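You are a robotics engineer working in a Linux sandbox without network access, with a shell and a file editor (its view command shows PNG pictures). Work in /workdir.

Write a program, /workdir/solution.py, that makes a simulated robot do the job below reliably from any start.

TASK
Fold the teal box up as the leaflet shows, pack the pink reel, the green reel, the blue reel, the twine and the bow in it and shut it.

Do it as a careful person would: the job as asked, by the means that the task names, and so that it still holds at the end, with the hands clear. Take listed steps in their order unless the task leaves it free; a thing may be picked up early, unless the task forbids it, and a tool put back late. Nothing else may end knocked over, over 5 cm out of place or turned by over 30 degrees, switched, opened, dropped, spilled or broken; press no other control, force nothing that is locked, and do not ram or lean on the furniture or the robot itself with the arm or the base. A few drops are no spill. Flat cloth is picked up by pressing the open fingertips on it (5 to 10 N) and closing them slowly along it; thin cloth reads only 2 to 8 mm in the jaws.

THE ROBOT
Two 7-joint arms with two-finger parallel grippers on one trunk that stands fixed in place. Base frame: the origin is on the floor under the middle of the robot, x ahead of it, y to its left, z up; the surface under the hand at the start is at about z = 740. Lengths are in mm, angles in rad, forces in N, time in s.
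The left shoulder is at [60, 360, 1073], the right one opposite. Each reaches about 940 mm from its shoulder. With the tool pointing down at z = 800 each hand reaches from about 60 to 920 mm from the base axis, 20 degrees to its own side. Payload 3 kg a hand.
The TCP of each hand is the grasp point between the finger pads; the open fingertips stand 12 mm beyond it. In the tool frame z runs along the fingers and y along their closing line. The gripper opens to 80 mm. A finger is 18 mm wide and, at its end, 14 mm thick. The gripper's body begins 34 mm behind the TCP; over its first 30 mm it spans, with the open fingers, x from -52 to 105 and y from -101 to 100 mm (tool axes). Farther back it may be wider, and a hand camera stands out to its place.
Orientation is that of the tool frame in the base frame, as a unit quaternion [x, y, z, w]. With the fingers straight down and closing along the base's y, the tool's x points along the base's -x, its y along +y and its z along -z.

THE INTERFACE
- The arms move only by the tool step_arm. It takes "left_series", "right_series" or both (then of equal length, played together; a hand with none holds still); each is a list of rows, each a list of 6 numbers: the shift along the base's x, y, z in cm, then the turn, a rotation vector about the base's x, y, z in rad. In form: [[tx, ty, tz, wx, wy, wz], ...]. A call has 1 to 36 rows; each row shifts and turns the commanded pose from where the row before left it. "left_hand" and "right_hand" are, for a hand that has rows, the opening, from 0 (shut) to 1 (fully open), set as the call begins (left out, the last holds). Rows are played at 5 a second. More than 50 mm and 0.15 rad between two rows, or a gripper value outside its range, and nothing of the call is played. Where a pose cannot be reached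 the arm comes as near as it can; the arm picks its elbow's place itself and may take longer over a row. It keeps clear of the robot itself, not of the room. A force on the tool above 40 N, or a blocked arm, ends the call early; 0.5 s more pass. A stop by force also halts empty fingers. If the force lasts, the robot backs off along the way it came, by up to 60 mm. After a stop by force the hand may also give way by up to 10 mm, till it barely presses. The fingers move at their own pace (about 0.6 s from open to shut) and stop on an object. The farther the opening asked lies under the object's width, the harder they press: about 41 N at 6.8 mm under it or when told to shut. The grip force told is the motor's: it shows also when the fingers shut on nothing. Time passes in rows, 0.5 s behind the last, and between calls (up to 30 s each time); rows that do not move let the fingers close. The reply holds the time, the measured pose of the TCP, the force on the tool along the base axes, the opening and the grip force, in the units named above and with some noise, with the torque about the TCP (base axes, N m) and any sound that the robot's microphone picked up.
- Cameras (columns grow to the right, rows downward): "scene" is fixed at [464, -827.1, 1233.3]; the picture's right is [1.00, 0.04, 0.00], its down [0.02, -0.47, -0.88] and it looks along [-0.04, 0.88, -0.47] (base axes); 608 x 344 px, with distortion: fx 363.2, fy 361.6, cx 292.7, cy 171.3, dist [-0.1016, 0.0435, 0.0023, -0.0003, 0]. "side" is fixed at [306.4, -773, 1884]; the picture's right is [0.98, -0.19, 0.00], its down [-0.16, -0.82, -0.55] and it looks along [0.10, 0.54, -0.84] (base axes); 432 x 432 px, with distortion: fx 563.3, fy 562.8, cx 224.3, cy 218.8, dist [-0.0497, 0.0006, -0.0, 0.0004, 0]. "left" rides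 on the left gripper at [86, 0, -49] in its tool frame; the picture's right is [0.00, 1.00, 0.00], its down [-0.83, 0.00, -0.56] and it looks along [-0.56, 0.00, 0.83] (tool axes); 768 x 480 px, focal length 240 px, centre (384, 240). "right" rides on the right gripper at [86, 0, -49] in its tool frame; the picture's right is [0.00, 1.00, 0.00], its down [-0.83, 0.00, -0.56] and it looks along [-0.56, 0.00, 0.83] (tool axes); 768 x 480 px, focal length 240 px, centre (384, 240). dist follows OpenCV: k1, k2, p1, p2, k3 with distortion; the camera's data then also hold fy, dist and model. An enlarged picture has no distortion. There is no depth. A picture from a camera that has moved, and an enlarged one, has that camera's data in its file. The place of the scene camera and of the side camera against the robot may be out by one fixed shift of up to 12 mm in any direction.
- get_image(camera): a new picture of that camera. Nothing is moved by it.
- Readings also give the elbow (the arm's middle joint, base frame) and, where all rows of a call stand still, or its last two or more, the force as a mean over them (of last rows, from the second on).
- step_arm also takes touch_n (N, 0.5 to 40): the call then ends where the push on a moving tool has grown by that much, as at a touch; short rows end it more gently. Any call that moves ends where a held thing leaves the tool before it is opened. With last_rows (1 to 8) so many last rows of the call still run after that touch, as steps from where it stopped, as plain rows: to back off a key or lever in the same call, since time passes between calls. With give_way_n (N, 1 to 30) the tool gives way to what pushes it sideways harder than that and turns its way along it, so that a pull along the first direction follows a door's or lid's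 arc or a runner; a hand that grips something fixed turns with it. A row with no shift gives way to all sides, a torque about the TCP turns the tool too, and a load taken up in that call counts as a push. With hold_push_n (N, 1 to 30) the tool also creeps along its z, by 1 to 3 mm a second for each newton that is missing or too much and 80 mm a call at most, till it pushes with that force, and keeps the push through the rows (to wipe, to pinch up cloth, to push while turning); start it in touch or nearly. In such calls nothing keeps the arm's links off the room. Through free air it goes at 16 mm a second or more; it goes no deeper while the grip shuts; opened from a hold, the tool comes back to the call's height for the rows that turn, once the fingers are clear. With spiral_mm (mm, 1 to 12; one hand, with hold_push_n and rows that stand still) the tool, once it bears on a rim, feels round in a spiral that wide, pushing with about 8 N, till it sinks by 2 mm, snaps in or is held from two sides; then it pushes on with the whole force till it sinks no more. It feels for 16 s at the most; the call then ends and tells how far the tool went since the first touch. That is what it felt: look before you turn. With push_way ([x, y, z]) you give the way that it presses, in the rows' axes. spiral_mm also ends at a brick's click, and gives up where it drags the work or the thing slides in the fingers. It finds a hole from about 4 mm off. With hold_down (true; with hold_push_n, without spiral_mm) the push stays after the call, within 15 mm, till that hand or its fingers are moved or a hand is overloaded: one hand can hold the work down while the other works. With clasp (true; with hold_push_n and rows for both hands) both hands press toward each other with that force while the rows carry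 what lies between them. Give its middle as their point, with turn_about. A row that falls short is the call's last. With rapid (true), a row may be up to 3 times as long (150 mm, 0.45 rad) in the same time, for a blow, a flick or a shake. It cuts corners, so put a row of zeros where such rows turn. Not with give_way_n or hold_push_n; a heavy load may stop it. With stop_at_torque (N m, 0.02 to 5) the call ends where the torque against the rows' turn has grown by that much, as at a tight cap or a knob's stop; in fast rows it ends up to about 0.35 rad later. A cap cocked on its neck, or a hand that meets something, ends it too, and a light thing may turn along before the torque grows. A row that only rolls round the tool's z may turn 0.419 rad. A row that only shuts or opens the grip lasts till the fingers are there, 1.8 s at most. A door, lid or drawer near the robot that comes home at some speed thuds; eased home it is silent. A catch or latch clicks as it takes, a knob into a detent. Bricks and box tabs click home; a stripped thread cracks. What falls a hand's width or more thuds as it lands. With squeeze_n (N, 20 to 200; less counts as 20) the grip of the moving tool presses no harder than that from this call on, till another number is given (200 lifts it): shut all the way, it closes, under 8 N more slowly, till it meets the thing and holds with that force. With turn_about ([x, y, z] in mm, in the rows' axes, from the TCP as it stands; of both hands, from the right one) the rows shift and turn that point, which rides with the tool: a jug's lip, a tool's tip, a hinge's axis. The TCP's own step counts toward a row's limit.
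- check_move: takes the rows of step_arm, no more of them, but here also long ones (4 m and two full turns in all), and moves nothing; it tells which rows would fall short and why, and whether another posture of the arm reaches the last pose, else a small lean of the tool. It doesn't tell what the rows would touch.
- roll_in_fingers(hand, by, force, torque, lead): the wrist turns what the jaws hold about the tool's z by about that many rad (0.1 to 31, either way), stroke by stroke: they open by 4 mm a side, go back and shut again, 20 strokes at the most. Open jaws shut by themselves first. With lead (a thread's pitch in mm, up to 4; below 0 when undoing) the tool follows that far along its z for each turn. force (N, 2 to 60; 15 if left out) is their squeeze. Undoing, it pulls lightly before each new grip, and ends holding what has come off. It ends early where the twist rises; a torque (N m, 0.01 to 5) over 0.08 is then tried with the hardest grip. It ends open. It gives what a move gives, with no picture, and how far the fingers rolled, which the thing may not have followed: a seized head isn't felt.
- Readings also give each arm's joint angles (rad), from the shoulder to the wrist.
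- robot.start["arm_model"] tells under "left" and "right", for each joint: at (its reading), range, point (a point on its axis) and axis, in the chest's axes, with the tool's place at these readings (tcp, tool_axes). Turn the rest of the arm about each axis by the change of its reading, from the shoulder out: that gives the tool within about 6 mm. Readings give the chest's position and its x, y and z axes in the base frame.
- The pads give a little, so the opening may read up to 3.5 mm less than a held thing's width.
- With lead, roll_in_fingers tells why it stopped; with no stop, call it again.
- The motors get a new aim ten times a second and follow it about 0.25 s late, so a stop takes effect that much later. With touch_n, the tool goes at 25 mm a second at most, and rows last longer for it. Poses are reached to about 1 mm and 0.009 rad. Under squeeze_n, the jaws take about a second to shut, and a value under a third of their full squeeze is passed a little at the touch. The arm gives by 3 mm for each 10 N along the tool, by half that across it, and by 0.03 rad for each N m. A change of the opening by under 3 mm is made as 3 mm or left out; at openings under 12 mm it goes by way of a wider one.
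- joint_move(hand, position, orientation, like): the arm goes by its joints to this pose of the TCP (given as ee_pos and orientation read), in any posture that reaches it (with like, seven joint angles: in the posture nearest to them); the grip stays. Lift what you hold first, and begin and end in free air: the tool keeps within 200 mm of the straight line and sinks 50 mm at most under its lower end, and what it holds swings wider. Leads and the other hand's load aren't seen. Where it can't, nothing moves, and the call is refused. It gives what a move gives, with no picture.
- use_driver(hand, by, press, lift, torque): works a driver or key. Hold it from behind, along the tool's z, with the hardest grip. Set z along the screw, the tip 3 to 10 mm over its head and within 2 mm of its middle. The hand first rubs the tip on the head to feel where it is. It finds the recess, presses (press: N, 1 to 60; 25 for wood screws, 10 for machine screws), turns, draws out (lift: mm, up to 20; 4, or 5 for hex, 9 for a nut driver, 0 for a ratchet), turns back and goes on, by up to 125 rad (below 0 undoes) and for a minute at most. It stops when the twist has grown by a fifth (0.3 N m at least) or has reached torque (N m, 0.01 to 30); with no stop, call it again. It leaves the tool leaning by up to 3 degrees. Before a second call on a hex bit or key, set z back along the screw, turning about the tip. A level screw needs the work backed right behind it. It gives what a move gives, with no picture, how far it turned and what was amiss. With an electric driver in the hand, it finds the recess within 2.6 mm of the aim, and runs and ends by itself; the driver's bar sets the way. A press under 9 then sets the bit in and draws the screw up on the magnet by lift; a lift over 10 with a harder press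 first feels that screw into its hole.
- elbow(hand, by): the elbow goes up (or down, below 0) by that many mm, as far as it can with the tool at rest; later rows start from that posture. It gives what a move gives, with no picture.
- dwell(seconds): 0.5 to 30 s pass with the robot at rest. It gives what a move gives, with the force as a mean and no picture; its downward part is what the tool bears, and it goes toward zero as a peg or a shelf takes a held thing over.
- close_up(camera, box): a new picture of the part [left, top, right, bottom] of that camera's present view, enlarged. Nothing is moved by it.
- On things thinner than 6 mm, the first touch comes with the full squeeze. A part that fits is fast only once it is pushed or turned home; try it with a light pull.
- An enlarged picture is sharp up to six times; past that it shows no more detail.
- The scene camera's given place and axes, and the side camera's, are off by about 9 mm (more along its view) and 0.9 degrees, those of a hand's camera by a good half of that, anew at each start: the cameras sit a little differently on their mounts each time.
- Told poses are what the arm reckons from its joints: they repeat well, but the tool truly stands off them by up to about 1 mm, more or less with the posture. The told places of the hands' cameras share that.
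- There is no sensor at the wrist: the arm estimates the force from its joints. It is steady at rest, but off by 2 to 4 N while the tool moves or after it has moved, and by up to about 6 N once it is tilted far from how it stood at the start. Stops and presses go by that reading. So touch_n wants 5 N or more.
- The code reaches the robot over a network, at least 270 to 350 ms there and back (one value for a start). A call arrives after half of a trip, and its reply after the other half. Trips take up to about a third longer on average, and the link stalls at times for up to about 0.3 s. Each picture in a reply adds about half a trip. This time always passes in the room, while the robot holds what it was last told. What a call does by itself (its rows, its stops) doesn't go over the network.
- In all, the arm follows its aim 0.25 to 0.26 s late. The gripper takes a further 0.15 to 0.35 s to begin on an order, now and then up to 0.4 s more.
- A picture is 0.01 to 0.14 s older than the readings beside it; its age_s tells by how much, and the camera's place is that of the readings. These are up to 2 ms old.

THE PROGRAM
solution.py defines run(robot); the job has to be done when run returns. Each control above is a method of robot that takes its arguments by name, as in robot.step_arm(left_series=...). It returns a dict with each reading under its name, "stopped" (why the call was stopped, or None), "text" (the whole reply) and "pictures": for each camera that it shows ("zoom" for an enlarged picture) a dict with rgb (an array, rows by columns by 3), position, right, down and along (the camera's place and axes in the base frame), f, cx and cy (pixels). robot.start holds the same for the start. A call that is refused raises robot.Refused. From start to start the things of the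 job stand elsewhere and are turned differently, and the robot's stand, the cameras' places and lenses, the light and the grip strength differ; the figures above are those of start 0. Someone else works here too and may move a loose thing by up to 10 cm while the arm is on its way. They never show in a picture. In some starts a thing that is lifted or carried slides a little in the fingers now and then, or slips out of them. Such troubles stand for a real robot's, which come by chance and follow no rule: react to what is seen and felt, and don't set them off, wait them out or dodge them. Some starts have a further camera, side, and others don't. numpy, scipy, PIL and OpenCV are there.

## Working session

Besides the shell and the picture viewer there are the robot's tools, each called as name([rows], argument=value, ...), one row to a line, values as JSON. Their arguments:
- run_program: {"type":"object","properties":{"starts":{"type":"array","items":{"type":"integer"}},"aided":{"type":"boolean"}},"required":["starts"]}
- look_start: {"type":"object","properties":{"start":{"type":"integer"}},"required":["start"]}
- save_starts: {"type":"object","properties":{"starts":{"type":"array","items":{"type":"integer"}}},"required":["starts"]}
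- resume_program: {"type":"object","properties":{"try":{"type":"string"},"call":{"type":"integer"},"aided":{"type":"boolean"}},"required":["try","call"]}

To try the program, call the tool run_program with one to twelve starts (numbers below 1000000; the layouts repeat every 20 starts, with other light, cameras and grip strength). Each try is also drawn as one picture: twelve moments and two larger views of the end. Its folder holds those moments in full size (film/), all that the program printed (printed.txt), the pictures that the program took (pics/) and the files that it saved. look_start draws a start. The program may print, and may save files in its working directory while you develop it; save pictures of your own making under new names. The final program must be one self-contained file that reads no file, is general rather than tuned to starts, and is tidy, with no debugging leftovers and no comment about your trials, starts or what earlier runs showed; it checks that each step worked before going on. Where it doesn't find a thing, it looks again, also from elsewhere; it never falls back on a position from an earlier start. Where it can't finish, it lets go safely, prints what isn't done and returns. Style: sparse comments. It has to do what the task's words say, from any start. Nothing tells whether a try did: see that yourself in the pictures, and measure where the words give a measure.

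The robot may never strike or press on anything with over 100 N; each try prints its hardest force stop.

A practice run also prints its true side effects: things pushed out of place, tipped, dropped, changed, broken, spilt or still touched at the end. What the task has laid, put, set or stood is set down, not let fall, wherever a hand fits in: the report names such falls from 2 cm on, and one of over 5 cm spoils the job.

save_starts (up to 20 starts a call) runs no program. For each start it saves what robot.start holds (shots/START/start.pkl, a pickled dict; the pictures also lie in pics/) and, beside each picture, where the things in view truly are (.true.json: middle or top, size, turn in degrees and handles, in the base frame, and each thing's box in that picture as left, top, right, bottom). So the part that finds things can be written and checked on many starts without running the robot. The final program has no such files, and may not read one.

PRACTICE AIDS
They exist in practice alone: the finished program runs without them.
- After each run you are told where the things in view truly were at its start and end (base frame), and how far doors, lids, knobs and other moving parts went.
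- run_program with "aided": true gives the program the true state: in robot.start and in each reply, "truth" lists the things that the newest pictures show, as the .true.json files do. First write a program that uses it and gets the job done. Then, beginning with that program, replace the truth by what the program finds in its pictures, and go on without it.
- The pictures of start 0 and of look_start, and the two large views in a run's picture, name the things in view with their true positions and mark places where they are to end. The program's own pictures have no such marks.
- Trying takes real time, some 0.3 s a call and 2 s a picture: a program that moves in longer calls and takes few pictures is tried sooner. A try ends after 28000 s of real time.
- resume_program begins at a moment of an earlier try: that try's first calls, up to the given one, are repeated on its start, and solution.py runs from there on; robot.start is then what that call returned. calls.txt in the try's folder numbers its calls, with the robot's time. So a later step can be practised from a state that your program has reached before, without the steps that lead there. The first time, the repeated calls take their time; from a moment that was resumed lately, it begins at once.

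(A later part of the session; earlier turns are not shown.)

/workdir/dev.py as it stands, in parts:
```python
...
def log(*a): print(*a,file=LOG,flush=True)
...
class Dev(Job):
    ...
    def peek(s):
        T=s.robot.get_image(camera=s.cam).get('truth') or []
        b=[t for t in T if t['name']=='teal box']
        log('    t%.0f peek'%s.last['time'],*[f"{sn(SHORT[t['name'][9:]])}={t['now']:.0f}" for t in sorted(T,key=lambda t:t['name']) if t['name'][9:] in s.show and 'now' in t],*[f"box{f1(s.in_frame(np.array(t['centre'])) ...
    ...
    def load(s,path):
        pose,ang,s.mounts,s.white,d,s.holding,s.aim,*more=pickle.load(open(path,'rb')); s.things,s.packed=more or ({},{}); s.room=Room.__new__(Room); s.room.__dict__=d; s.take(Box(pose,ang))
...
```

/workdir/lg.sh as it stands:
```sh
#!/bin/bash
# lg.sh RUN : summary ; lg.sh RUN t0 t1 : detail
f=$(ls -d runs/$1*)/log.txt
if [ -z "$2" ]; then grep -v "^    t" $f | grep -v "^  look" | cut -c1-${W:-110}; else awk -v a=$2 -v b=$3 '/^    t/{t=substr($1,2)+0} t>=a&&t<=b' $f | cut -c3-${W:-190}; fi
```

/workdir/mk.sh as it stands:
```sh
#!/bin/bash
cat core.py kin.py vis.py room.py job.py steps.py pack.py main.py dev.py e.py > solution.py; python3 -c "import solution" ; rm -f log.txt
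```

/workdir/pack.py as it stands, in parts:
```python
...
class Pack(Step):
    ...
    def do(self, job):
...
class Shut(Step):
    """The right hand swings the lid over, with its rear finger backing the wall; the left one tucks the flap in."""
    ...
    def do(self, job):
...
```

```bash
cd /workdir && W=260 ./lg.sh 079_start130 1384 1495; echo; W=260 ./lg.sh 079_start134 1294 1440; echo; W=260 ./lg.sh 079_start132 1440 1570 | tail -32
```

```text
  t1388 hop l 4.1s sw35 e[-0.1,0.5,-0.2] q[-0.2,0.8,0.9,2.1,-0.4,0.2,-0.8] 
  t1390 transit L[-0.4,-77.7,129.8] e[-0.4,0.3,-0.2] F[0.4,1.1,0.5] g80 
look v71 l moved[0.6,-0.5,0.1] err[1.4,1.8,0.1] top=82/80 flap=51/52 inner=96/97 front=89/91 fe+=90/93 fe-=90/92 s+=89/88 s-=89/87 lid=3/1
  t1394 sink L[-0.4,-78.1,74.6] e[-0.4,-0.1,-0.4] F[0.6,-0.5,0.5] g80 
  t1397 go L[-0.0,-77.7,66.5] e[0.0,0.0,0.0] F[-0.3,-1.3,1.7] g80 touch
  t1401 go L[-0.0,-77.6,65.9] e[-1.3,1.4,-0.6] F[0.7,0.2,17.6] g80 
  t1405 hop r 4.0s sw37 e[0.0,0.0,-0.1] q[-1.8,0.6,1.4,2.3,-0.2,1.0,-3.4] 
  t1407 transit l[-0.0,-77.6,65.8] e[-1.3,1.4,-0.7] F[0.8,0.2,17.3] g80 R[0.3,335.2,200.0] e[0.3,0.1,0.0] F[-0.9,-0.9,-0.6] g80 
look v72 r moved[0.2,3.2,-0.0] err[1.2,-1.3,0.1] top=87/80 inner=92/97 front=89/90 fe+=90/93 fe-=90/92 flap=51/53 s+=89/88 s-=89/88 be+=94/94
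  t1412 sink l[0.3,-74.5,65.8] e[-1.3,1.4,-0.7] F[0.7,-0.0,17.4] g80 R[-0.1,335.3,68.6] e[-0.1,0.3,0.2] F[-0.3,-0.6,-0.7] g80 
  t1431 go l[1.3,-75.8,42.8] e[-0.3,0.1,-23.7] F[-0.4,-0.4,-0.8] g80 R[-0.9,78.5,97.9] e[-0.9,0.5,1.3] F[0.4,-0.4,2.7] g80 
  t1433 go L[-0.8,-150.7,71.7] e[-0.8,-0.7,-23.3] F[0.1,0.1,-0.1] g35 r[-1.0,78.4,97.5] e[-1.0,0.4,0.9] F[-0.5,-0.3,2.7] g80 
  t1437 go l[-0.8,-150.7,71.8] e[0.0,0.0,0.1] F[1.4,-0.8,-0.5] g30 R[-0.8,55.5,66.3] e[-0.8,0.3,0.8] F[-0.7,0.8,0.9] g80 
look v73 l moved[0.0,0.0,0.0] err[2.4,92.7,0.1] top=89/80 inner=90/97 front=89/90 back=46/27 lid=68/1 fe+=90/93 fe-=90/92 be+=94/94 be-=92/93
t1438 the box is not where it was @do/look/look
  t1442 go L[-0.3,-158.3,189.5] e[0.5,1.0,-0.5] F[0.6,0.2,-0.1] g30 r[-0.7,55.4,66.2] e[-0.7,0.2,0.7] F[-0.6,0.1,0.1] g80 
  t1445 go R[-0.3,68.4,189.5] e[0.4,0.4,-0.5] F[0.2,-0.8,-0.9] g80 
  t1451 hop l 6.4s sw39 e[0.3,0.2,-0.2] q[-1.8,0.9,2.4,2.6,-0.5,1.3,0.9] 
  t1453 transit L[-369.8,-199.7,349.9] e[0.2,0.3,-0.1] F[-0.1,1.6,-2.1] g80 
  t1463 hop r 10.3s sw38 e[-0.4,0.3,-0.8] q[-1.9,0.8,2.5,2.6,-0.5,1.3,0.9] 
  t1465 transit R[-370.7,200.0,349.2] e[-0.7,-0.0,-0.8] F[-0.9,-2.0,-0.9] g80 
  t1471 hop l 3.5s sw34 e[-0.5,0.2,-0.4] q[-1.7,0.6,2.2,2.3,-0.5,1.2,0.8] 
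  t1473 transit L[-470.3,-199.6,349.7] e[-0.3,0.4,-0.3] F[0.9,0.2,-0.4] g80 
  t1475 hop r 2.3s sw34 e[0.7,0.9,-0.4] q[-1.7,0.6,2.2,2.4,-0.5,1.2,0.8] 
  t1476 transit R[-469.6,200.4,349.5] e[0.4,0.4,-0.5] F[0.4,-1.5,-0.6] g80 
  t1484 hop l 4.0s sw34 e[-0.4,-0.5,0.2] q[-1.3,0.5,1.7,2.0,-0.6,1.2,0.7] 
  t1485 transit L[-570.0,-200.5,350.1] e[0.0,-0.5,0.1] F[1.1,0.6,-1.3] g80 
  t1487 hop r 1.8s sw34 e[0.1,0.2,-0.3] q[-1.3,0.5,1.8,2.1,-0.6,1.2,0.7] 
  t1488 transit R[-569.8,200.3,349.7] e[0.2,0.3,-0.3] F[0.8,-1.3,-1.8] g80 
t1491 the box was not found @recover/recover/find_box

  t1298 hop l 4.0s sw35 e[0.2,-0.3,-0.5] q[-0.4,0.8,1.0,2.2,-0.2,0.2,-1.1] 
  t1299 transit L[0.3,-77.9,129.7] e[0.3,0.1,-0.3] F[-0.7,0.2,-1.6] g80 
look v70 l moved[-0.0,0.1,-0.0] err[0.3,-0.4,-0.2] top=83/81 flap=50/50 inner=96/97 front=89/91 fe+=90/94 fe-=90/91 s+=89/88 s-=89/87 lid=5/10
  t1303 sink L[-0.0,-78.6,74.9] e[-0.0,-0.6,-0.1] F[-0.2,-0.7,-0.3] g80 
  t1306 go L[-0.3,-77.9,66.0] e[0.0,0.0,0.0] F[0.3,-1.2,0.8] g80 touch
  t1309 go L[-0.3,-77.8,65.6] e[-1.4,1.2,-0.4] F[0.1,1.1,18.0] g80 
  t1313 hop r 3.9s sw38 e[0.5,-0.2,0.3] q[-1.7,0.7,1.4,2.3,-0.2,0.9,-3.3] 
  t1315 transit l[-0.3,-77.9,65.6] e[-1.4,1.1,-0.4] F[0.1,1.3,17.8] g80 R[0.7,334.8,200.4] e[0.7,-0.2,0.4] F[0.1,0.0,-0.1] g80 
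look v71 r moved[-1.7,2.0,-0.5] err[2.0,-2.3,-0.7] top=83/81 inner=96/97 front=89/91 fe-=90/91 fe+=90/94 flap=50/50 s-=89/86 s+=89/89 be+=94/94
  t1320 sink l[-1.4,-76.0,65.6] e[-1.4,1.1,-0.4] F[0.2,1.2,17.8] g80 R[0.6,334.8,68.4] e[0.6,-0.2,0.0] F[2.0,2.5,-0.1] g80 
  t1338 go l[0.1,-76.8,43.6] e[-0.0,0.2,-22.4] F[-2.9,-0.7,-0.3] g80 R[-1.2,78.5,98.4] e[-1.2,0.4,1.8] F[-2.6,2.9,3.3] g80 
  t1341 go L[-0.2,-149.5,72.2] e[-0.2,0.5,-22.8] F[-1.4,-0.5,-1.4] g42 r[-1.0,78.3,97.9] e[-1.0,0.3,1.3] F[-0.9,1.9,1.9] g80 
  t1345 go l[-0.1,-149.9,72.6] e[0.1,-0.4,0.4] F[-0.3,0.2,-1.1] g30 R[-0.5,55.9,66.4] e[-0.5,0.6,0.9] F[-0.8,2.8,1.7] g80 
look v72 l moved[0.0,0.0,0.0] err[5.7,92.7,-0.7] top=90/81 inner=90/97 front=89/91 back=45/22 fe+=90/94 lid=68/10 fe-=90/91 be+=94/94 be-=91/92
t1346 the box is not where it was @do/look/look
  t1350 go L[0.9,-158.2,189.5] e[1.1,0.2,-0.5] F[-0.4,1.2,0.2] g30 r[-0.5,55.9,66.4] e[-0.5,0.6,0.9] F[0.2,2.2,0.1] g80 
  t1352 go R[-0.3,68.3,189.2] e[0.2,-0.1,-0.8] F[1.6,0.7,-1.1] g80 
  t1360 hop l 7.7s sw37 e[-0.4,-0.1,0.1] q[-1.9,0.8,2.5,2.6,-0.5,1.3,0.9] 
  t1362 transit L[-370.2,-200.1,350.0] e[-0.2,-0.1,0.0] F[-1.1,-0.0,0.0] g80 
  t1370 hop r 8.6s sw38 e[0.0,0.2,0.4] q[-1.9,0.8,2.5,2.6,-0.5,1.3,0.9] 
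  t1372 transit R[-369.8,200.2,350.5] e[0.2,0.2,0.5] F[1.5,1.5,-3.5] g80 
find v74 moved[7.9,93.1,0.9] err[0.0,0.5,0.1] flap=51/50 w+=94/93 lid=38/11 w-=95/96 be+=94/94 fe+=90/94 top=90/81 s+=89/88
  t1383 hop l 8.1s sw35 e[-0.4,-0.0,0.0] q[-0.7,0.7,1.1,2.3,-0.1,0.3,-1.3] 
  t1384 transit L[-0.4,-78.2,130.2] e[-0.4,-0.2,0.2] F[-1.4,-0.5,-1.6] g80 
look v75 l moved[-0.3,1.7,-0.6] err[0.3,-1.2,-0.5] top=90/81 inner=90/97 front=89/91 fe+=90/94 fe-=90/91 s+=89/88 s-=89/87 be+=94/94
  t1388 sink L[-0.1,-77.8,74.7] e[-0.1,0.2,-0.3] F[-1.3,-1.3,-0.9] g80 
  t1392 go L[-0.6,-78.2,65.6] e[0.0,0.0,0.0] F[-0.7,-0.1,-0.4] g80 touch
  t1395 go L[-0.7,-78.3,65.2] e[-1.7,0.8,-0.4] F[-4.3,2.0,19.0] g80 
  t1404 hop r 8.6s sw37 e[0.4,-0.1,0.6] q[-1.6,0.6,1.5,2.4,-0.2,0.7,-3.1] 
  t1405 transit l[-0.6,-78.4,65.2] e[-1.6,0.7,-0.4] F[-2.0,1.3,17.1] g80 R[0.4,335.1,200.6] e[0.4,0.0,0.6] F[1.2,0.6,-0.1] g80 
look v76 r moved[0.0,0.0,0.0] err[0.3,-0.2,-0.5] top=90/81 inner=90/97 front=89/91 fe-=90/91 fe+=90/94 s-=89/87 s+=89/88 flap=50/50
  t1410 sink l[-0.6,-78.4,65.2] e[-1.6,0.7,-0.4] F[-2.1,1.1,17.2] g80 R[0.4,335.2,69.1] e[0.4,0.1,0.7] F[-0.2,1.3,0.1] g80 
  t1428 go l[-0.5,-78.4,65.2] e[-1.5,0.7,-0.4] F[-2.3,1.3,17.0] g80 R[1.7,76.7,100.9] e[1.7,-1.3,4.3] F[2.1,0.3,8.3] g80 
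  t1431 go L[1.7,-150.0,87.2] e[1.7,-0.0,-7.8] F[-1.2,0.2,0.0] g35 r[1.4,76.7,99.8] e[1.4,-1.3,3.2] F[2.3,-0.5,8.1] g80 
  t1434 go l[0.4,-149.6,87.4] e[-1.3,0.4,0.2] F[-1.7,1.6,0.5] g30 R[-0.2,60.0,82.7] e[0.0,0.0,0.0] F[2.4,-2.8,6.9] g80 stopped in row 15 (right hand): the force on the tool passed its limit at 43 N (the readings are from after the stop); the commanded pose i
t1434 a hand met more force than it should @do/swing/go
  t1437 go L[1.4,-157.7,189.6] e[1.0,0.6,-0.4] F[0.3,-0.3,-0.4] g30 r[-0.3,60.3,82.9] e[-0.1,0.3,0.2] F[2.1,-1.7,6.4] g80 
  t1440 go R[1.0,71.6,188.6] e[1.1,-0.0,-1.4] F[0.4,1.6,-0.4] g80 

  t1465 transit L[-0.2,11.9,160.0] e[-0.2,-0.1,0.0] F[1.5,0.1,0.8] g80 
look v76 l moved[-0.1,-0.1,-0.0] err[-0.9,0.9,-0.3] flap=50/50 top=82/80 inner=97/97 s-=89/87 be-=92/93 s+=90/89 be+=92/93 front=89/90 fe-=90/95
EP 16 shutting the lid t1466 [539.0,-142.8,180.7]
  t1470 hop l 4.2s sw35 e[0.3,-0.4,-0.3] q[-0.3,0.8,0.9,2.1,-0.3,0.2,-0.9] 
  t1472 transit L[0.0,-78.2,130.1] e[0.0,-0.2,0.1] F[0.6,0.6,-2.6] g80 
look v77 l moved[0.2,-0.4,-0.0] err[-1.1,1.2,-0.4] top=82/80 flap=50/50 inner=97/97 front=89/89 fe-=90/95 fe+=90/93 s-=89/86 s+=90/88 lid=5/10
  t1476 sink L[0.4,-77.6,74.8] e[0.4,0.4,-0.2] F[1.1,1.0,-2.5] g80 
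  t1480 go L[0.4,-77.7,66.6] e[0.0,0.0,0.0] F[1.3,0.9,-2.2] g80 touch
  t1483 go L[0.2,-77.6,66.1] e[-1.5,1.3,-0.5] F[3.1,2.7,17.8] g80 
  t1487 hop r 3.9s sw36 e[0.8,0.5,0.7] q[-1.7,0.6,1.4,2.3,-0.2,0.9,-3.4] 
  t1488 transit l[0.3,-77.7,66.0] e[-1.4,1.2,-0.6] F[2.7,2.5,17.7] g80 R[0.6,335.3,200.2] e[0.6,0.2,0.2] F[0.8,0.9,1.8] g80 
look v78 r moved[-0.5,0.7,-0.3] err[-0.6,0.5,-0.6] top=85/80 inner=94/97 front=89/88 fe-=90/95 fe+=90/93 flap=50/51 s-=89/86 s+=90/88 be-=92/93
  t1493 sink l[0.0,-77.1,66.0] e[-1.5,1.1,-0.6] F[2.4,2.5,17.4] g80 R[-0.3,335.0,68.5] e[-0.3,-0.0,0.1] F[0.3,2.5,4.2] g80 
  t1512 go l[-0.6,-78.5,65.2] e[-2.1,-0.3,-1.4] F[3.0,-1.8,18.3] g80 R[-1.2,77.8,97.4] e[-1.2,-0.2,0.8] F[-0.5,1.9,3.1] g80 
  t1514 go L[-0.4,-150.1,85.0] e[-0.4,-0.1,-10.0] F[0.3,0.8,-1.7] g32 r[-1.4,77.7,97.4] e[-1.4,-0.3,0.8] F[-0.5,2.2,3.7] g80 
  t1518 go l[-0.5,-150.1,85.2] e[-0.1,0.0,0.2] F[0.0,1.0,-1.8] g29 R[-1.3,55.8,66.6] e[-1.3,0.6,1.1] F[-0.1,0.6,3.5] g80 
look v79 l moved[1.2,7.7,0.3] err[-0.8,0.8,-0.3] back=91/90 lid=65/67 flap=50/51 top=93/80 be-=92/93 be+=92/93 front=89/89 inner=86/97 w-=95/96
  t1522 go l[-0.0,-142.3,85.2] e[-0.1,0.1,0.2] F[-0.1,1.1,-1.9] g29 R[-1.9,62.7,63.5] e[-1.9,0.3,0.8] F[1.3,1.9,3.7] g80 
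  t1523 go L[-0.1,-109.9,103.9] e[-0.1,-0.5,-0.1] F[1.4,0.7,-2.2] g29 r[-1.9,62.7,63.6] e[-1.9,0.3,0.9] F[0.9,1.3,3.8] g80 
  t1531 go L[0.6,-72.1,73.7] e[0.6,-0.4,0.0] F[0.3,-2.0,0.3] g29 r[-1.7,63.7,63.0] e[-1.7,1.3,0.3] F[0.0,3.6,0.0] g80 
  t1534 attempt L[0.6,-74.8,63.7] e[0.6,-0.3,-0.3] F[0.9,-0.6,-0.6] g29 R[-2.5,62.4,55.1] e[-2.5,1.2,1.8] F[-0.0,4.8,4.8] g80 
  t1536 go L[0.5,-130.7,95.0] e[0.5,-0.7,0.0] F[2.1,1.4,-1.0] g29 r[-2.0,61.2,54.4] e[-2.0,-0.0,1.1] F[0.9,1.1,4.0] g80 
  t1540 go l[0.2,-130.5,94.8] e[0.2,-0.5,-0.2] F[1.9,1.3,-0.9] g29 R[-1.6,61.8,38.3] e[-1.6,-0.5,0.5] F[0.4,1.2,3.6] g80 
  t1544 go l[0.2,-130.4,94.8] e[0.2,-0.4,-0.2] F[1.5,1.3,-1.0] g29 R[-1.4,68.5,62.7] e[-1.4,0.2,-0.1] F[-1.6,0.6,0.9] g80 
  t1547 go l[0.5,-130.1,94.7] e[0.5,-0.1,-0.3] F[1.0,1.4,-1.0] g29 R[-1.6,68.3,190.1] e[-1.6,0.0,0.1] F[-0.5,0.5,1.4] g80 
  t1551 hop r 4.4s sw34 e[-0.1,0.1,0.1] q[-1.7,0.6,1.5,2.3,-0.8,0.9,-1.2] 
  t1552 transit l[0.4,-130.3,94.7] e[0.4,-0.3,-0.3] F[0.3,0.7,-0.4] g29 R[-0.1,330.0,190.1] e[-0.1,0.0,0.1] F[0.5,-1.2,0.9] g80 
  t1558 hop l 5.5s sw32 e[0.4,-0.1,-0.2] q[-0.3,0.6,1.2,2.0,-0.7,1.0,1.2] 
  t1560 transit L[60.4,-70.1,219.8] e[0.4,-0.1,-0.2] F[1.0,0.4,-0.2] g80 
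look v80 l moved[-0.1,-9.1,-0.1] err[-0.7,1.9,-0.4] top=93/80 fe+=90/93 lid=95/90 front=89/87 inner=86/97 flap=85/70 w+=93/94 s+=90/90 fe-=90/95
  t1565 go L[60.2,-79.0,275.0] e[-0.3,0.1,0.2] F[0.6,0.3,-0.7] g80 
  t1567 go R[-0.8,320.9,245.3] e[0.2,-0.0,0.2] F[0.6,-0.2,0.6] g80 
```

View /workdir/runs/079_start130/film.png

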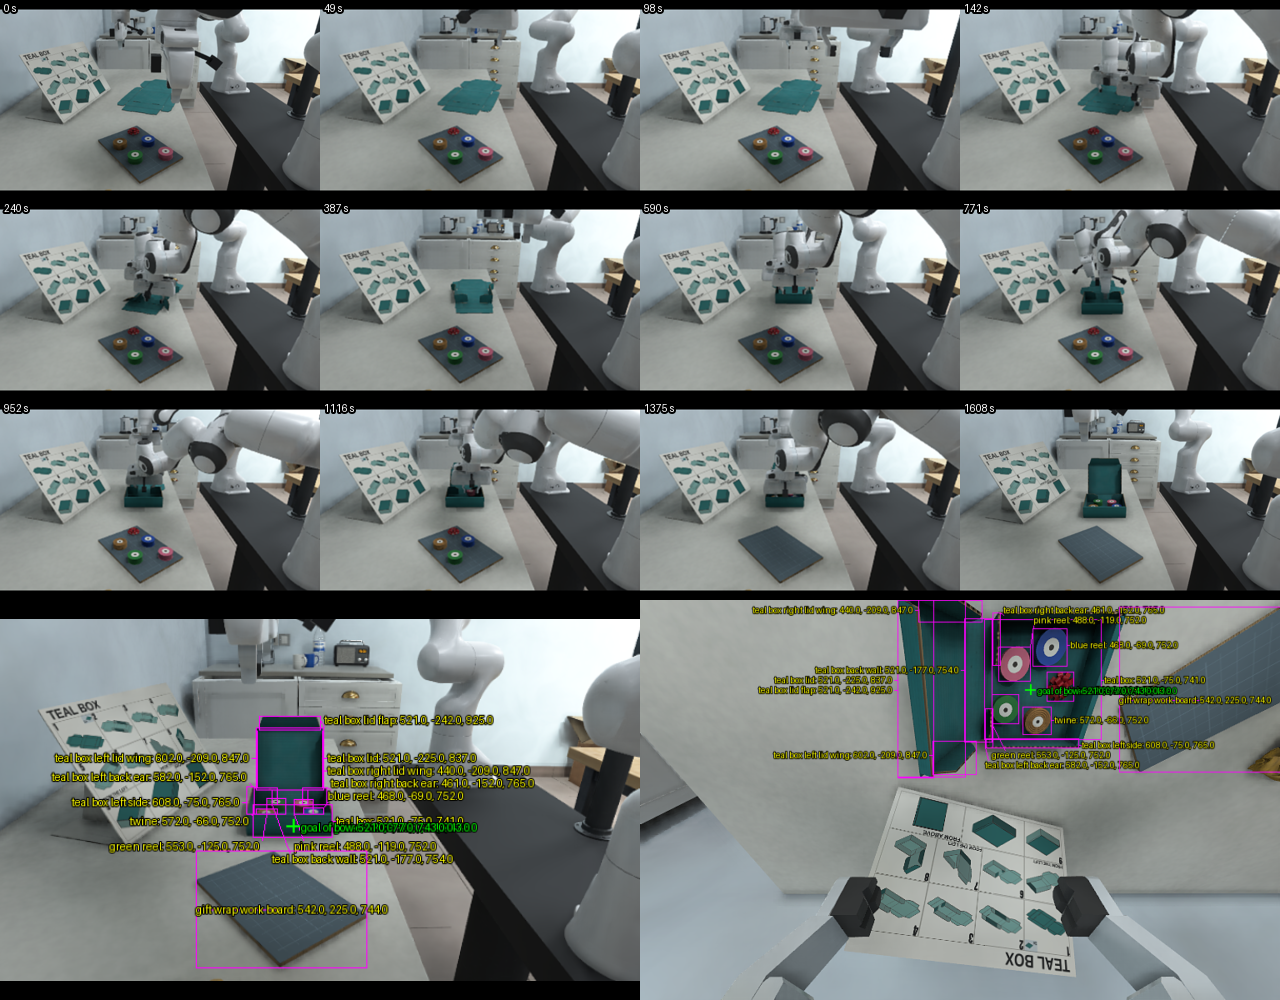

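```bash
cd /workdir && W=300 ./lg.sh 079_start130 1025 1070; echo; W=300 ./lg.sh 079_start134 955 1000; echo; grep -A32 "STEP 10" runs/079_start132/log.txt | cut -c3-300 | sed -n 8,26p
```

```text
  t1025 go R[-0.5,296.4,31.3] e[-0.5,0.4,-0.7] F[-0.6,-0.6,-1.3] g3 
  t1027 hop l 1.8s sw35 e[0.3,0.3,0.7] q[-0.2,0.8,0.9,2.0,-0.6,0.4,-0.5] 
  t1029 transit L[-0.0,-78.1,130.2] e[-0.0,-0.1,0.2] F[0.7,0.3,0.4] g80 r[-0.5,296.3,31.4] e[-0.5,0.3,-0.6] F[0.2,0.0,-0.7] g3 
look v49 l moved[-1.5,-6.3,0.3] err[1.6,1.7,-0.0] flap=70/69 top=82/80 inner=97/97 front=89/90 w+=94/95 w-=95/95 fe-=90/92 fe+=90/93
  t1033 sink L[0.4,-77.6,72.0] e[0.4,0.4,0.0] F[-0.4,-0.2,-1.2] g80 r[-0.5,290.1,31.3] e[-0.4,0.4,-0.7] F[0.0,-0.4,-0.9] g3 
  t1036 go L[0.3,-78.1,66.0] e[0.0,0.0,0.0] F[-0.4,-0.0,1.3] g80 r[-0.5,290.1,31.4] e[-0.4,0.4,-0.6] F[-0.1,-0.6,-0.5] g3 touch
  t1039 go L[-0.0,-77.9,65.6] e[-1.6,1.5,-0.4] F[1.1,-1.1,19.1] g80 r[-0.4,290.1,31.6] e[-0.3,0.4,-0.4] F[-0.3,-0.3,-0.7] g3 
  t1053 go l[-0.2,-77.7,65.5] e[-1.8,1.7,-0.5] F[0.5,-0.1,17.3] g80 R[-0.4,79.5,222.9] e[-0.4,0.1,-0.3] F[-1.8,2.1,2.5] g3 
  t1059 go l[-0.2,-77.8,65.5] e[-1.8,1.6,-0.5] F[0.6,-0.3,17.7] g80 R[-0.4,238.4,150.7] e[-0.4,0.4,-1.1] F[-1.2,1.6,0.6] g3 
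  t1061 go l[-0.2,-77.8,65.5] e[-1.8,1.6,-0.5] F[0.5,0.1,17.5] g80 R[-0.1,238.0,150.4] e[-0.1,-0.0,-1.4] F[0.0,-0.2,-1.2] g40 
  t1064 go l[-0.2,-77.8,65.5] e[-1.8,1.6,-0.5] F[0.2,0.5,17.2] g80 R[0.0,170.3,238.8] e[0.0,0.3,-1.2] F[-0.6,-1.1,0.2] g40 
  t1067 go L[1.5,-78.9,120.1] e[-0.1,0.5,-9.9] F[0.8,0.3,-0.1] g80 
look v50 r moved[0.3,3.1,-0.1] err[1.4,-0.4,-0.1] top=82/80 inner=96/97 front=89/89 fe+=90/93 fe-=90/92 s+=89/88 s-=89/87 flap=51/52 lid=3/1
EP 11 packing the pink reel t1068 [519.6,-178.6,179.9]

  t955 go R[-0.3,296.3,32.8] e[-0.3,0.3,0.8] F[-0.9,2.7,5.6] g2 
  t957 hop l 1.8s sw35 e[0.9,0.1,0.2] q[-0.4,0.8,1.0,2.1,-0.6,0.4,-0.7] 
  t959 transit L[-0.3,-77.9,130.4] e[-0.3,0.1,0.4] F[-0.4,1.7,-0.6] g80 r[-0.3,296.3,32.8] e[-0.3,0.3,0.8] F[1.1,1.7,1.9] g2 
look v48 l moved[1.3,-2.8,0.0] err[-0.3,-1.1,-0.2] flap=69/68 top=83/81 inner=96/97 front=89/91 w+=94/94 fe+=90/94 w-=95/94 fe-=90/91
  t963 sink L[0.2,-78.0,71.8] e[0.2,0.0,-0.2] F[-0.9,-0.5,-0.3] g80 r[1.3,293.6,32.8] e[-0.2,0.4,0.8] F[-1.2,1.5,4.2] g2 
  t966 go L[0.4,-77.9,65.4] e[0.0,0.0,0.0] F[-0.7,0.7,1.3] g80 r[1.5,293.6,32.9] e[0.0,0.4,0.9] F[-0.7,1.9,0.8] g2 touch
  t969 go L[0.2,-77.8,65.3] e[-1.6,1.2,-0.1] F[1.0,0.7,16.6] g80 r[1.5,293.6,33.1] e[0.0,0.4,1.1] F[-0.7,1.9,0.0] g2 
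  t983 go l[-0.6,-78.7,65.0] e[-2.4,0.3,-0.4] F[-0.7,-0.5,17.8] g80 R[1.2,77.6,226.0] e[1.2,-0.1,0.7] F[1.8,2.4,-1.7] g2 
  t989 go l[-0.6,-78.3,65.1] e[-2.4,0.7,-0.3] F[0.5,0.8,18.7] g80 R[0.7,238.2,156.2] e[0.7,0.4,1.8] F[-2.4,4.2,-1.7] g2 
  t992 go l[-0.6,-78.4,65.1] e[-2.4,0.6,-0.3] F[0.4,0.9,18.5] g80 R[0.6,237.9,155.7] e[0.6,0.1,1.3] F[-0.2,1.7,-3.4] g40 
  t995 go l[-0.6,-78.4,65.1] e[-2.4,0.6,-0.3] F[-0.1,1.2,18.1] g80 R[0.4,169.5,241.7] e[0.4,-0.5,1.7] F[1.1,2.1,-0.3] g40 
  t997 go L[0.9,-79.0,121.1] e[-0.9,0.0,-8.9] F[0.2,1.1,-0.3] g80 
look v49 r moved[-0.7,-1.1,-0.1] err[1.4,-0.0,-0.2] top=83/81 inner=96/97 front=89/89 fe+=90/94 fe-=90/91 flap=50/50 s+=89/88 s-=89/87 lid=5/11
EP 11 packing the pink reel t998 [542.6,-101.0,179.8]

  t1128 sink R[0.3,295.7,27.9] e[0.3,-0.3,-0.1] F[0.7,-0.6,3.3] g36 
  t1130 go R[-0.2,296.0,31.6] e[-0.2,0.0,-0.4] F[0.1,0.2,1.7] g3 
  t1132 hop l 1.8s sw35 e[0.4,0.6,0.4] q[-0.3,0.8,0.9,2.1,-0.6,0.4,-0.6] 
  t1134 transit L[0.2,-77.7,130.4] e[0.2,0.3,0.4] F[0.4,0.7,-0.4] g80 r[-0.0,296.0,31.8] e[-0.0,0.0,-0.2] F[0.1,0.6,1.9] g3 
look v55 l moved[1.2,-4.3,0.0] err[-1.4,0.9,0.3] flap=69/67 top=82/80 inner=97/97 front=89/89 w+=94/95 w-=95/95 fe-=90/95 fe+=90/93
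  t1138 sink L[-0.2,-78.1,71.9] e[-0.2,-0.1,-0.1] F[-0.6,1.8,-0.5] g80 r[1.2,291.7,31.8] e[-0.0,0.0,-0.2] F[0.7,0.5,1.3] g3 
  t1141 go L[-0.0,-78.1,65.5] e[0.0,0.0,0.0] F[-0.1,0.8,0.5] g80 r[1.2,291.8,31.8] e[-0.0,0.1,-0.2] F[0.7,0.7,1.4] g3 touch
  t1144 go L[-0.4,-77.9,65.0] e[-1.7,1.4,-0.5] F[0.6,-0.1,18.3] g80 r[1.4,291.8,32.0] e[0.2,0.1,0.0] F[0.4,0.7,1.5] g3 
  t1158 go l[-1.0,-78.0,65.1] e[-2.3,1.3,-0.4] F[-0.8,1.6,16.9] g80 R[-0.4,79.2,224.2] e[-0.4,0.4,0.2] F[3.7,-0.0,-0.2] g3 
  t1164 go l[-0.8,-77.6,65.0] e[-2.1,1.7,-0.5] F[-0.1,2.4,17.8] g80 R[0.3,238.6,152.6] e[0.3,0.7,-0.1] F[0.3,1.1,3.1] g3 
  t1167 go l[-0.8,-77.7,65.0] e[-2.1,1.6,-0.5] F[0.1,2.4,17.7] g80 R[0.6,238.3,152.2] e[0.6,0.4,-0.5] F[0.7,-0.2,2.3] g40 
  t1170 go l[-0.8,-77.7,65.0] e[-2.1,1.6,-0.5] F[-0.1,2.6,17.1] g80 R[-0.1,170.2,239.9] e[-0.1,0.2,-0.1] F[0.1,0.3,1.5] g40 
  t1172 go L[0.9,-78.9,120.3] e[-0.4,0.4,-9.7] F[0.3,0.9,-1.0] g80 
look v56 r moved[-0.4,-0.6,0.2] err[-0.0,0.5,-0.5] top=82/80 inner=97/97 front=89/88 fe-=90/95 fe+=90/93 flap=50/50 s-=89/86 s+=90/88 lid=5/10
EP 11 packing the pink reel t1173 [538.0,-142.5,180.5]
  t1178 hop r 5.0s sw34 e[0.4,-0.1,0.2] q[-1.7,0.6,1.5,2.4,-0.8,0.9,-1.3] 
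  t1179 transit R[0.5,329.7,190.1] e[0.5,-0.3,0.1] F[0.9,-1.1,2.3] g40 
  t1181 approach L[0.3,-79.9,159.5] e[0.1,-0.4,-0.5] F[0.8,1.8,-1.4] g68 
  t1184 hop l 2.9s sw34 e[0.4,-0.0,0.5] q[-0.2,0.8,0.9,1.9,-0.8,0.9,-0.4] 
```

```bash
cd /workdir && awk '{print}' runs/079_start130/calls.txt | grep -nE " 1(38[0-9]|39[0-9]|4[0-3][0-9])\.[0-9]" | cut -c1-120; ls runs/079_start130/film
```

```text
616:616 1381.2 s joint_move
617:617 1382.8 s step_arm
618:618 1384.2 s dwell
619:619 1384.6 s get_image
620:620 1386.7 s joint_move
621:621 1388.3 s joint_move
622:622 1389.6 s step_arm
623:623 1391.0 s dwell
624:624 1391.4 s get_image
625:625 1394.0 s step_arm
626:626 1397.4 s step_arm
627:627 1400.7 s step_arm
628:628 1404.7 s joint_move
629:629 1406.6 s step_arm
630:630 1407.9 s dwell
631:631 1408.3 s get_image
632:632 1411.7 s step_arm
633:633 1419.9 s step_arm
634:634 1428.0 s step_arm
635:635 1430.6 s step_arm
636:636 1433.1 s step_arm
637:637 1437.1 s step_arm
638:638 1438.5 s dwell
639:639 1438.8 s get_image
00_0s.png
01_49s.png
02_98s.png
03_142s.png
04_240s.png
05_387s.png
06_590s.png
07_771s.png
08_952s.png
09_1116s.png
10_1375s.png
11_1608s.png
```

```bash
cd /workdir && cat > e.py <<'EOF'
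def main(g):
    aim=dict(g.aim); g.load('/workdir/runs/079_start130/state_16.pkl'); g.aim=aim; g.holding=None
    g.chunk=3; g.cam='left'; g.show=('back wall','lid','lid flap','wall top','inner wall','front wall')
    try: log('RESULT',Shut().do(g))
    finally: g.chunk=0; g.peek()
EOF
./mk.sh
```

```text
(no output)
```

resume_program(try="079_start130", call=619, aided=true)

```text
start 130: the program ran to its end; ended at 1468 s after 53 calls; force stops 1, the hardest at 40 N; side effects: rb box flap is still touched; picture: runs/080_start130/film.png
truly, at the start (base frame, mm): teal box middle [490.0, -217.0, 741.0], turned 161.0 degrees; pink reel middle [460.0, 268.0, 757.0], turned -143.0 degrees; teal box inside top [490.0, -218.0, 743.0], turned 161.0 degrees; green reel middle [549.0, 283.0, 757.0], turned -143.0 degrees; blue reel middle [510.0, 201.0, 757.0], turned -143.0 degrees; twine middle [599.0, 216.0, 757.0], turned -143.0 degrees; bow middle [561.0, 134.0, 757.0], turned -143.0 degrees; teal box left side middle [595.0, -252.0, 741.0], turned to 0.0 degrees (shut 90.0, open 0.0); gift wrap work board middle [542.0, 225.0, 744.0], turned -143.0 degrees; teal box left front ear middle [629.0, -150.0, 741.0], turned to -0.0 degrees (shut 90.0, open 0.0); teal box left back ear middle [561.0, -351.0, 741.0], turned to 0.0 degrees (shut 90.0, open 0.0); box leaflet middle [868.0, -169.0, 873.0], turned -107.0 degrees; teal box front wall middle [524.0, -117.0, 741.0], turned to -0.0 degrees (shut 90.0, open 0.0); teal box back wall middle [457.0, -317.0, 741.0], turned to -0.0 degrees (shut 90.0, open 0.0); yellow t-shirt middle [601.0, 509.0, 770.0], its own corners (two of the hem, then the upper outer ends) [[571.0, 497.0, 751.0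], [596.0, 492.0, 741.0], [661.0, 424.0, 741.0], [578.0, 610.0, 742.0]], the middle of its top edge [647.0, 527.0, 742.0], 22% lying open; teal box wall top middle [532.0, -91.0, 741.0], turned to -0.0 degrees (shut 90.0, open 0.0)
truly, at the end (base frame, mm): teal box middle [520.0, -76.0, 741.0], turned 180.0 degrees; pink reel middle [486.0, -120.0, 752.0], turned 171.0 degrees; teal box inside top [520.0, -77.0, 743.0], turned 180.0 degrees; green reel middle [552.0, -126.0, 752.0], turned -142.0 degrees; blue reel middle [466.0, -67.0, 752.0], turned -144.0 degrees; twine middle [571.0, -70.0, 752.0], turned -142.0 degrees; bow middle [519.0, -37.0, 753.0], turned -137.0 degrees; teal box lid flap middle [520.0, -203.0, 935.0], turned to 51.8 degrees (shut 90.0, open 0.0); teal box lid middle [520.0, -205.0, 846.0], turned to 45.1 degrees (shut 90.0, open 0.0); teal box left lid wing middle [600.0, -188.0, 851.0], turned to 95.1 degrees (shut 90.0, open 0.0); teal box right lid wing middle [439.0, -188.0, 851.0], turned to 93.7 degrees (shut 90.0, open 0.0); teal box wall top middle [521.0, 3.0, 788.0], turned to 90.7 degrees (shut 90.0, open 0.0); teal box inner wall middle [521.0, -1.0, 765.0], turned to 88.5 degrees (shut 90.0, open 0.0); teal box front wall middle [521.0, 6.0, 765.0], turned to 89.4 degrees (shut 90.0, open 0.0); teal box left front ear middle [578.0, 2.0, 765.0], turned to 89.6 degrees (shut 90.0, open 0.0); teal box right front ear middle [463.0, 3.0, 765.0], turned to 89.6 degrees (shut 90.0, open 0.0)
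truly, parts that move: teal box left side turns from 90 (shut) to 0 (open) degrees: 0 at the start, 0 to 159 on the way, 89.4 at the end; teal box left front ear turns from 90 (shut) to 0 (open) degrees: -0 at the start, -70.3 to 170.9 on the way, 89.6 at the end; teal box left back ear turns from 90 (shut) to 0 (open) degrees: 0 at the start, -70.2 to 169.8 on the way, 92.2 at the end; teal box front wall turns from 90 (shut) to 0 (open) degrees: -0 at the start, -0 to 90.7 on the way, 89.4 at the end; teal box back wall turns from 90 (shut) to 0 (open) degrees: -0 at the start, -1.2 to 67.7 on the way, 45.9 at the end; teal box wall top turns from 90 (shut) to 0 (open) degrees: -0 at the start, -0 to 98.3 on the way, 90.7 at the end; teal box right side turns from 90 (shut) to 0 (open) degrees: 0 at the start, 0 to 158.7 on the way, 89.4 at the end; teal box right back ear turns from 90 (shut) to 0 (open) degrees: 0 at the start, -70 to 172 on the way, 93.5 at the end
TROUBLE the box is not where it was t1468 ['    ~~~~~~~~^^^^^^^^^^^^^^^^^^^^^^^^^^^^', '    try: return super().look(hand,*g)', '  File "solution.py", line 892, in look']
```

```bash
cd /workdir && cut -c3-200 runs/080_start130/log.txt | sed -n 7,50p
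```

```text
  t1404 hop r 4.0s sw37 e[-0.2,0.3,-0.2] q[-1.8,0.7,1.4,2.3,-0.2,1.0,-3.4] 
  t1406 transit l[-0.3,-77.4,65.5] e[-1.3,1.7,-0.9] F[1.2,1.3,17.5] g80 R[0.2,335.2,200.0] e[0.2,0.2,0.0] F[0.6,-0.8,0.0] g80 
look v1 r moved[0.7,3.3,-0.1] err[0.7,-1.3,0.0] top=90/80 inner=89/97 front=89/90 fe+=90/93 fe-=90/92 flap=51/53 s+=89/88 s-=89/87 be+=94/94
  t1411 sink l[0.6,-74.0,65.5] e[-1.3,1.7,-0.9] F[1.2,1.0,17.8] g80 R[0.1,335.2,68.4] e[0.1,0.1,0.0] F[-0.4,-1.3,-1.1] g80 
  t1415 go l[2.0,-75.7,42.0] e[0.1,-0.0,-24.4] F[-0.7,1.8,1.9] g80 R[-0.6,281.0,83.6] e[-0.6,0.5,-0.7] F[0.3,-0.7,-1.1] g80 
  t1415 peek front=89 inner=88 lid=4 flap=51 top=91 box[-1.7,-19.7,1.0] tilt0
  t1418 go l[2.0,-76.0,41.8] e[0.1,-0.3,-24.6] F[0.0,1.1,1.2] g80 R[-0.8,265.6,106.9] e[-0.8,0.5,-0.1] F[-0.1,-0.7,0.1] g80 
  t1418 peek front=89 inner=88 lid=4 flap=51 top=91 box[-1.7,-19.7,1.0] tilt0
  t1420 go l[2.0,-75.9,41.6] e[0.1,-0.2,-24.8] F[-1.2,0.5,-0.8] g80 R[-0.6,246.3,127.1] e[-0.6,0.1,-0.2] F[-0.4,-0.2,-0.3] g80 
  t1420 peek front=89 inner=88 lid=6 flap=51 top=91 box[-1.7,-20.7,1.0] tilt0
  t1423 go l[1.9,-75.9,41.6] e[0.0,-0.2,-24.8] F[-1.4,0.4,-0.8] g80 R[-0.7,224.6,143.7] e[-0.7,0.5,-0.9] F[-0.9,-0.5,-1.6] g80 
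  t1423 peek front=89 inner=88 lid=7 flap=51 top=91 box[-1.7,-22.7,1.0] tilt0
  t1426 go l[1.9,-75.9,41.6] e[0.0,-0.2,-24.8] F[-1.2,0.3,-0.6] g80 R[-0.3,199.2,157.8] e[-0.3,-0.2,-0.6] F[-0.1,-1.7,-1.3] g80 
  t1426 peek front=89 inner=88 lid=8 flap=51 top=91 box[-1.7,-30.7,3.0] tilt1
  t1429 go l[1.9,-75.7,41.5] e[0.0,-0.0,-24.9] F[-0.6,0.3,-0.6] g80 R[0.1,172.8,167.9] e[0.1,0.3,-0.5] F[-0.5,-0.4,-1.2] g80 
  t1429 peek front=89 inner=88 lid=8 flap=51 top=91 box[-1.7,-49.7,5.0] tilt3
  t1432 go l[1.9,-75.7,41.6] e[0.0,-0.0,-24.8] F[-0.4,0.0,-0.8] g80 R[-0.5,143.9,173.7] e[-0.5,-0.1,-0.5] F[-1.3,-1.1,-1.3] g80 
  t1432 peek front=89 inner=88 lid=9 flap=51 top=91 box[-1.7,-68.7,6.0] tilt3
  t1435 go l[1.9,-75.8,41.5] e[0.0,-0.1,-24.9] F[-0.3,-0.3,-0.7] g80 R[-0.6,115.1,174.9] e[-0.6,0.4,-0.6] F[0.6,-0.9,-1.2] g80 
  t1435 peek back=60 inner=88 lid=9 flap=51 top=91 box[-1.7,-89.7,5.0] tilt2
  t1438 go l[1.9,-75.8,41.6] e[0.0,-0.1,-24.8] F[-0.5,-0.7,-0.2] g80 R[-1.0,90.9,171.4] e[-1.0,0.5,0.2] F[-0.1,0.0,-1.0] g80 
  t1438 peek back=68 inner=88 lid=11 flap=51 top=91 box[-1.7,-91.7,1.0] tilt0
  t1442 go l[2.0,-76.0,41.7] e[0.1,-0.3,-24.7] F[-1.2,-1.2,-0.2] g80 R[-0.9,97.2,110.2] e[-0.9,0.6,1.9] F[-1.6,0.2,3.9] g80 
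  t1442 peek back=29 front=89 inner=88 lid=54 top=91 box[-1.7,-91.7,1.0] tilt0
  t1444 go l[2.0,-75.9,41.6] e[0.1,-0.2,-24.8] F[-0.3,-0.7,0.6] g80 R[-0.8,84.9,102.9] e[-0.8,-0.2,1.0] F[0.7,1.6,3.1] g80 
  t1444 peek back=24 front=89 inner=88 lid=67 top=91 box[-1.7,-91.7,1.0] tilt0
  t1446 go l[2.0,-75.8,41.7] e[0.1,-0.1,-24.7] F[-0.8,-0.6,0.6] g80 R[-0.8,78.7,97.6] e[-0.8,0.7,1.0] F[-0.5,0.8,2.4] g80 
  t1446 peek back=21 front=89 inner=88 lid=74 top=91 box[-1.7,-91.7,1.0] tilt0
  t1449 go L[-0.2,-150.5,70.2] e[-0.2,-0.5,-24.8] F[-0.0,-0.9,0.4] g40 r[-0.9,78.7,97.4] e[-0.9,0.7,0.8] F[-0.3,0.4,2.2] g80 
  t1451 go l[-0.1,-150.3,70.5] e[0.1,0.2,0.3] F[0.3,-0.0,-0.5] g30 R[-0.3,69.9,89.4] e[-0.3,0.0,0.7] F[-0.3,-1.0,0.0] g80 
  t1451 peek back=41 front=89 inner=88 lid=58 top=91 box[-1.7,-91.7,1.0] tilt0
  t1453 go l[-0.1,-150.4,70.5] e[0.1,0.1,0.3] F[0.6,0.6,-0.5] g30 R[-0.5,64.6,82.3] e[-0.5,0.4,0.4] F[-0.3,-0.2,1.0] g80 
  t1453 peek back=44 front=89 inner=88 lid=58 top=91 box[-1.7,-91.7,1.0] tilt0
  t1455 go l[-0.1,-150.4,70.5] e[0.1,0.1,0.3] F[0.6,0.6,-0.7] g30 R[-0.1,59.4,75.1] e[-0.1,-0.0,0.5] F[-0.1,-0.1,0.2] g80 
  t1455 peek back=45 front=89 inner=88 lid=62 top=91 box[-0.7,-93.7,1.0] tilt0
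  t1457 go l[-0.1,-150.3,70.5] e[0.1,0.2,0.3] F[0.5,0.5,-0.7] g30 R[-0.2,56.3,68.8] e[-0.2,0.2,0.9] F[-1.4,0.3,0.8] g80 
  t1457 peek back=45 front=89 inner=88 lid=66 top=91 box[-0.7,-93.7,1.0] tilt0
  t1459 go l[0.0,-150.3,70.5] e[0.2,0.2,0.3] F[0.3,0.7,-0.5] g30 R[-0.5,55.6,66.1] e[-0.5,0.3,0.6] F[-0.8,0.0,1.2] g80 
  t1459 peek back=46 front=89 inner=88 lid=67 top=91 box[-0.7,-93.7,1.0] tilt0
look v2 l moved[0.0,0.0,0.0] err[0.7,93.7,0.0] top=91/80 inner=88/97 front=89/90 back=46/27 lid=67/1 fe+=90/93 fe-=90/92 be-=92/93 be+=94/94
  t1461 peek back=46 front=89 inner=88 lid=67 top=91 box[-0.7,-93.7,1.0] tilt0
END the box is not where it was
  t1465 go L[0.3,-158.5,189.0] e[0.2,0.4,-1.0] F[-0.4,1.5,-1.6] g30 r[-0.4,55.5,66.0] e[-0.4,0.2,0.5] F[-0.1,0.0,0.8] g80 
  t1468 go R[-0.5,68.5,190.0] e[-0.1,0.5,0.0] F[-1.8,-0.5,-0.4] g80 
```

```bash
cd /workdir && grep -E " 129[0-9]\.[0-9]" runs/079_start134/calls.txt | cut -c1-120; sed -i 's/079_start130/079_start134/; s/g.chunk=3/g.chunk=2/' e.py; ./mk.sh; for d in runs/075_* runs/079_* runs/071_*; do awk -v d=$d '/STEP 16/{f=1} f&&/look v/&&n<2{n++; printf "%s %s %s | ", $3,$5,$6} f&&n==2&&/ go l/&&!m{m=1; print $3,$4,$5,d}' $d/log.txt; done
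```

```text
578 1290.6 s joint_move
579 1292.3 s step_arm
580 1293.6 s dwell
581 1293.9 s get_image
582 1296.1 s joint_move
583 1297.6 s joint_move
584 1298.8 s step_arm
l err[0.7,-0.4,0.0] top=82/81 | r err[1.7,-1.2,0.1] top=82/81 | l[-1.2,-78.3,64.6] e[-1.4,0.2,-1.1] F[0.4,-2.9,17.4] runs/075_start100
l err[-0.6,-1.5,0.5] top=82/80 | r err[1.3,-1.1,0.1] top=82/80 | l[-1.6,-78.8,65.0] e[-1.9,0.7,-0.4] F[1.6,0.7,18.2] runs/075_start104
l err[1.6,-0.6,0.1] top=83/81 | r err[0.9,-1.2,0.2] top=83/81 | l[0.1,-78.7,65.0] e[-1.1,-0.2,-0.6] F[-1.4,0.6,17.9] runs/075_start105
l err[-0.3,-2.0,-0.3] top=82/81 | r err[0.6,-0.1,-0.5] top=82/81 | l[-1.1,-80.1,65.2] e[-1.9,1.1,0.0] F[1.5,1.1,18.7] runs/075_start106
l err[-0.9,-2.0,0.1] top=82/80 | r err[0.3,-2.3,-0.7] top=82/80 | l[-0.6,-79.1,65.5] e[-2.0,-0.2,-0.5] F[-0.3,-2.2,18.4] runs/075_start107
l err[1.6,-0.8,0.4] top=83/81 | r err[0.6,-1.6,0.1] top=84/81 | l[2.2,-76.7,65.3] e[-1.3,-0.1,-0.5] F[-0.0,2.7,17.7] runs/075_start108
l err[0.4,-1.7,-0.1] top=82/81 | r err[-0.5,-1.7,-0.3] top=82/81 | l[0.8,-79.4,64.2] e[-1.7,-0.3,-1.0] F[1.9,-0.0,17.9] runs/075_start109
l err[-0.3,-1.0,-0.0] top=82/79 | r err[-0.4,-0.3,-0.2] top=82/79 | l[0.2,-79.3,65.1] e[-1.2,0.4,-0.4] F[0.9,-0.5,18.4] runs/075_start113
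l err[-1.7,0.7,-0.3] top=81/80 | r err[-1.6,1.5,-0.4] top=84/80 | l[0.1,-79.3,64.0] e[-1.6,0.5,-1.8] F[-0.2,-1.6,17.0] runs/079_start120
l err[0.9,0.6,-0.1] top=83/81 | r err[-0.4,0.5,-0.3] top=84/81 | l[1.7,-79.1,64.6] e[0.3,-1.1,-1.0] F[0.9,-0.9,17.2] runs/079_start128
l err[1.4,1.8,0.1] top=82/80 | r err[1.2,-1.3,0.1] top=87/80 | l[1.3,-75.8,42.8] e[-0.3,0.1,-23.7] F[-0.4,-0.4,-0.8] runs/079_start130
l err[-0.7,-1.0,-0.1] top=83/80 | r err[0.9,-1.3,-0.3] top=83/80 | l[-1.5,-79.2,65.3] e[-1.7,-0.1,-0.4] F[4.4,-2.5,17.0] runs/079_start131
l err[-1.1,1.2,-0.4] top=82/80 | r err[-0.6,0.5,-0.6] top=85/80 | l[-0.6,-78.5,65.2] e[-2.1,-0.3,-1.4] F[3.0,-1.8,18.3] runs/079_start132
l err[0.3,-0.4,-0.2] top=83/81 | r err[2.0,-2.3,-0.7] top=83/81 | l[0.1,-76.8,43.6] e[-0.0,0.2,-22.4] F[-2.9,-0.7,-0.3] runs/079_start134
l err[0.6,-0.1,0.1] top=82/81 | r err[1.4,-1.5,0.0] top=83/81 | l[-0.9,-76.9,65.0] e[-1.4,0.3,-0.5] F[-0.2,0.9,18.5] runs/079_start135
l err[-1.2,-0.2,0.0] top=82/81 | r err[0.1,0.5,-0.2] top=82/81 | l[-1.2,-80.0,64.5] e[-1.2,0.0,-1.3] F[3.0,-6.9,17.8] runs/079_start136
l err[-0.0,-2.9,0.5] top=82/81 | r err[1.1,-1.1,0.4] top=82/81 | l[-1.3,-80.2,64.5] e[-1.6,1.1,-0.4] F[-1.9,0.3,18.3] runs/079_start138
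l err[1.3,-0.4,-0.1] top=82/81 | r err[0.0,-1.0,-0.1] top=82/81 | l[0.5,-78.2,65.2] e[-1.4,1.0,-0.3] F[0.4,-1.7,18.9] runs/071_start81
l err[-0.4,-1.4,0.5] top=82/81 | r err[0.1,-1.3,0.0] top=82/81 | l[-0.4,-79.8,65.3] e[-1.6,-0.3,-0.5] F[-0.1,-3.9,17.7] runs/071_start82
l err[-0.1,0.2,0.1] top=82/80 | r err[-0.4,-0.1,-0.0] top=82/79 | l[0.3,-78.1,65.3] e[-1.5,0.7,-0.3] F[0.7,0.5,17.5] runs/071_start93
l err[-0.2,-0.1,0.5] top=81/81 | r err[0.5,1.1,0.5] top=81/81 | l[-0.4,-80.0,64.8] e[-1.3,0.0,-0.7] F[0.7,0.3,17.2] runs/071_start97
l err[-0.7,2.0,0.5] top=82/80 | l err[-0.9,-0.7,0.4] top=82/80 | l[-0.3,-78.0,65.2] e[-1.6,0.7,-0.4] F[1.2,0.0,17.1] runs/071_start99
```

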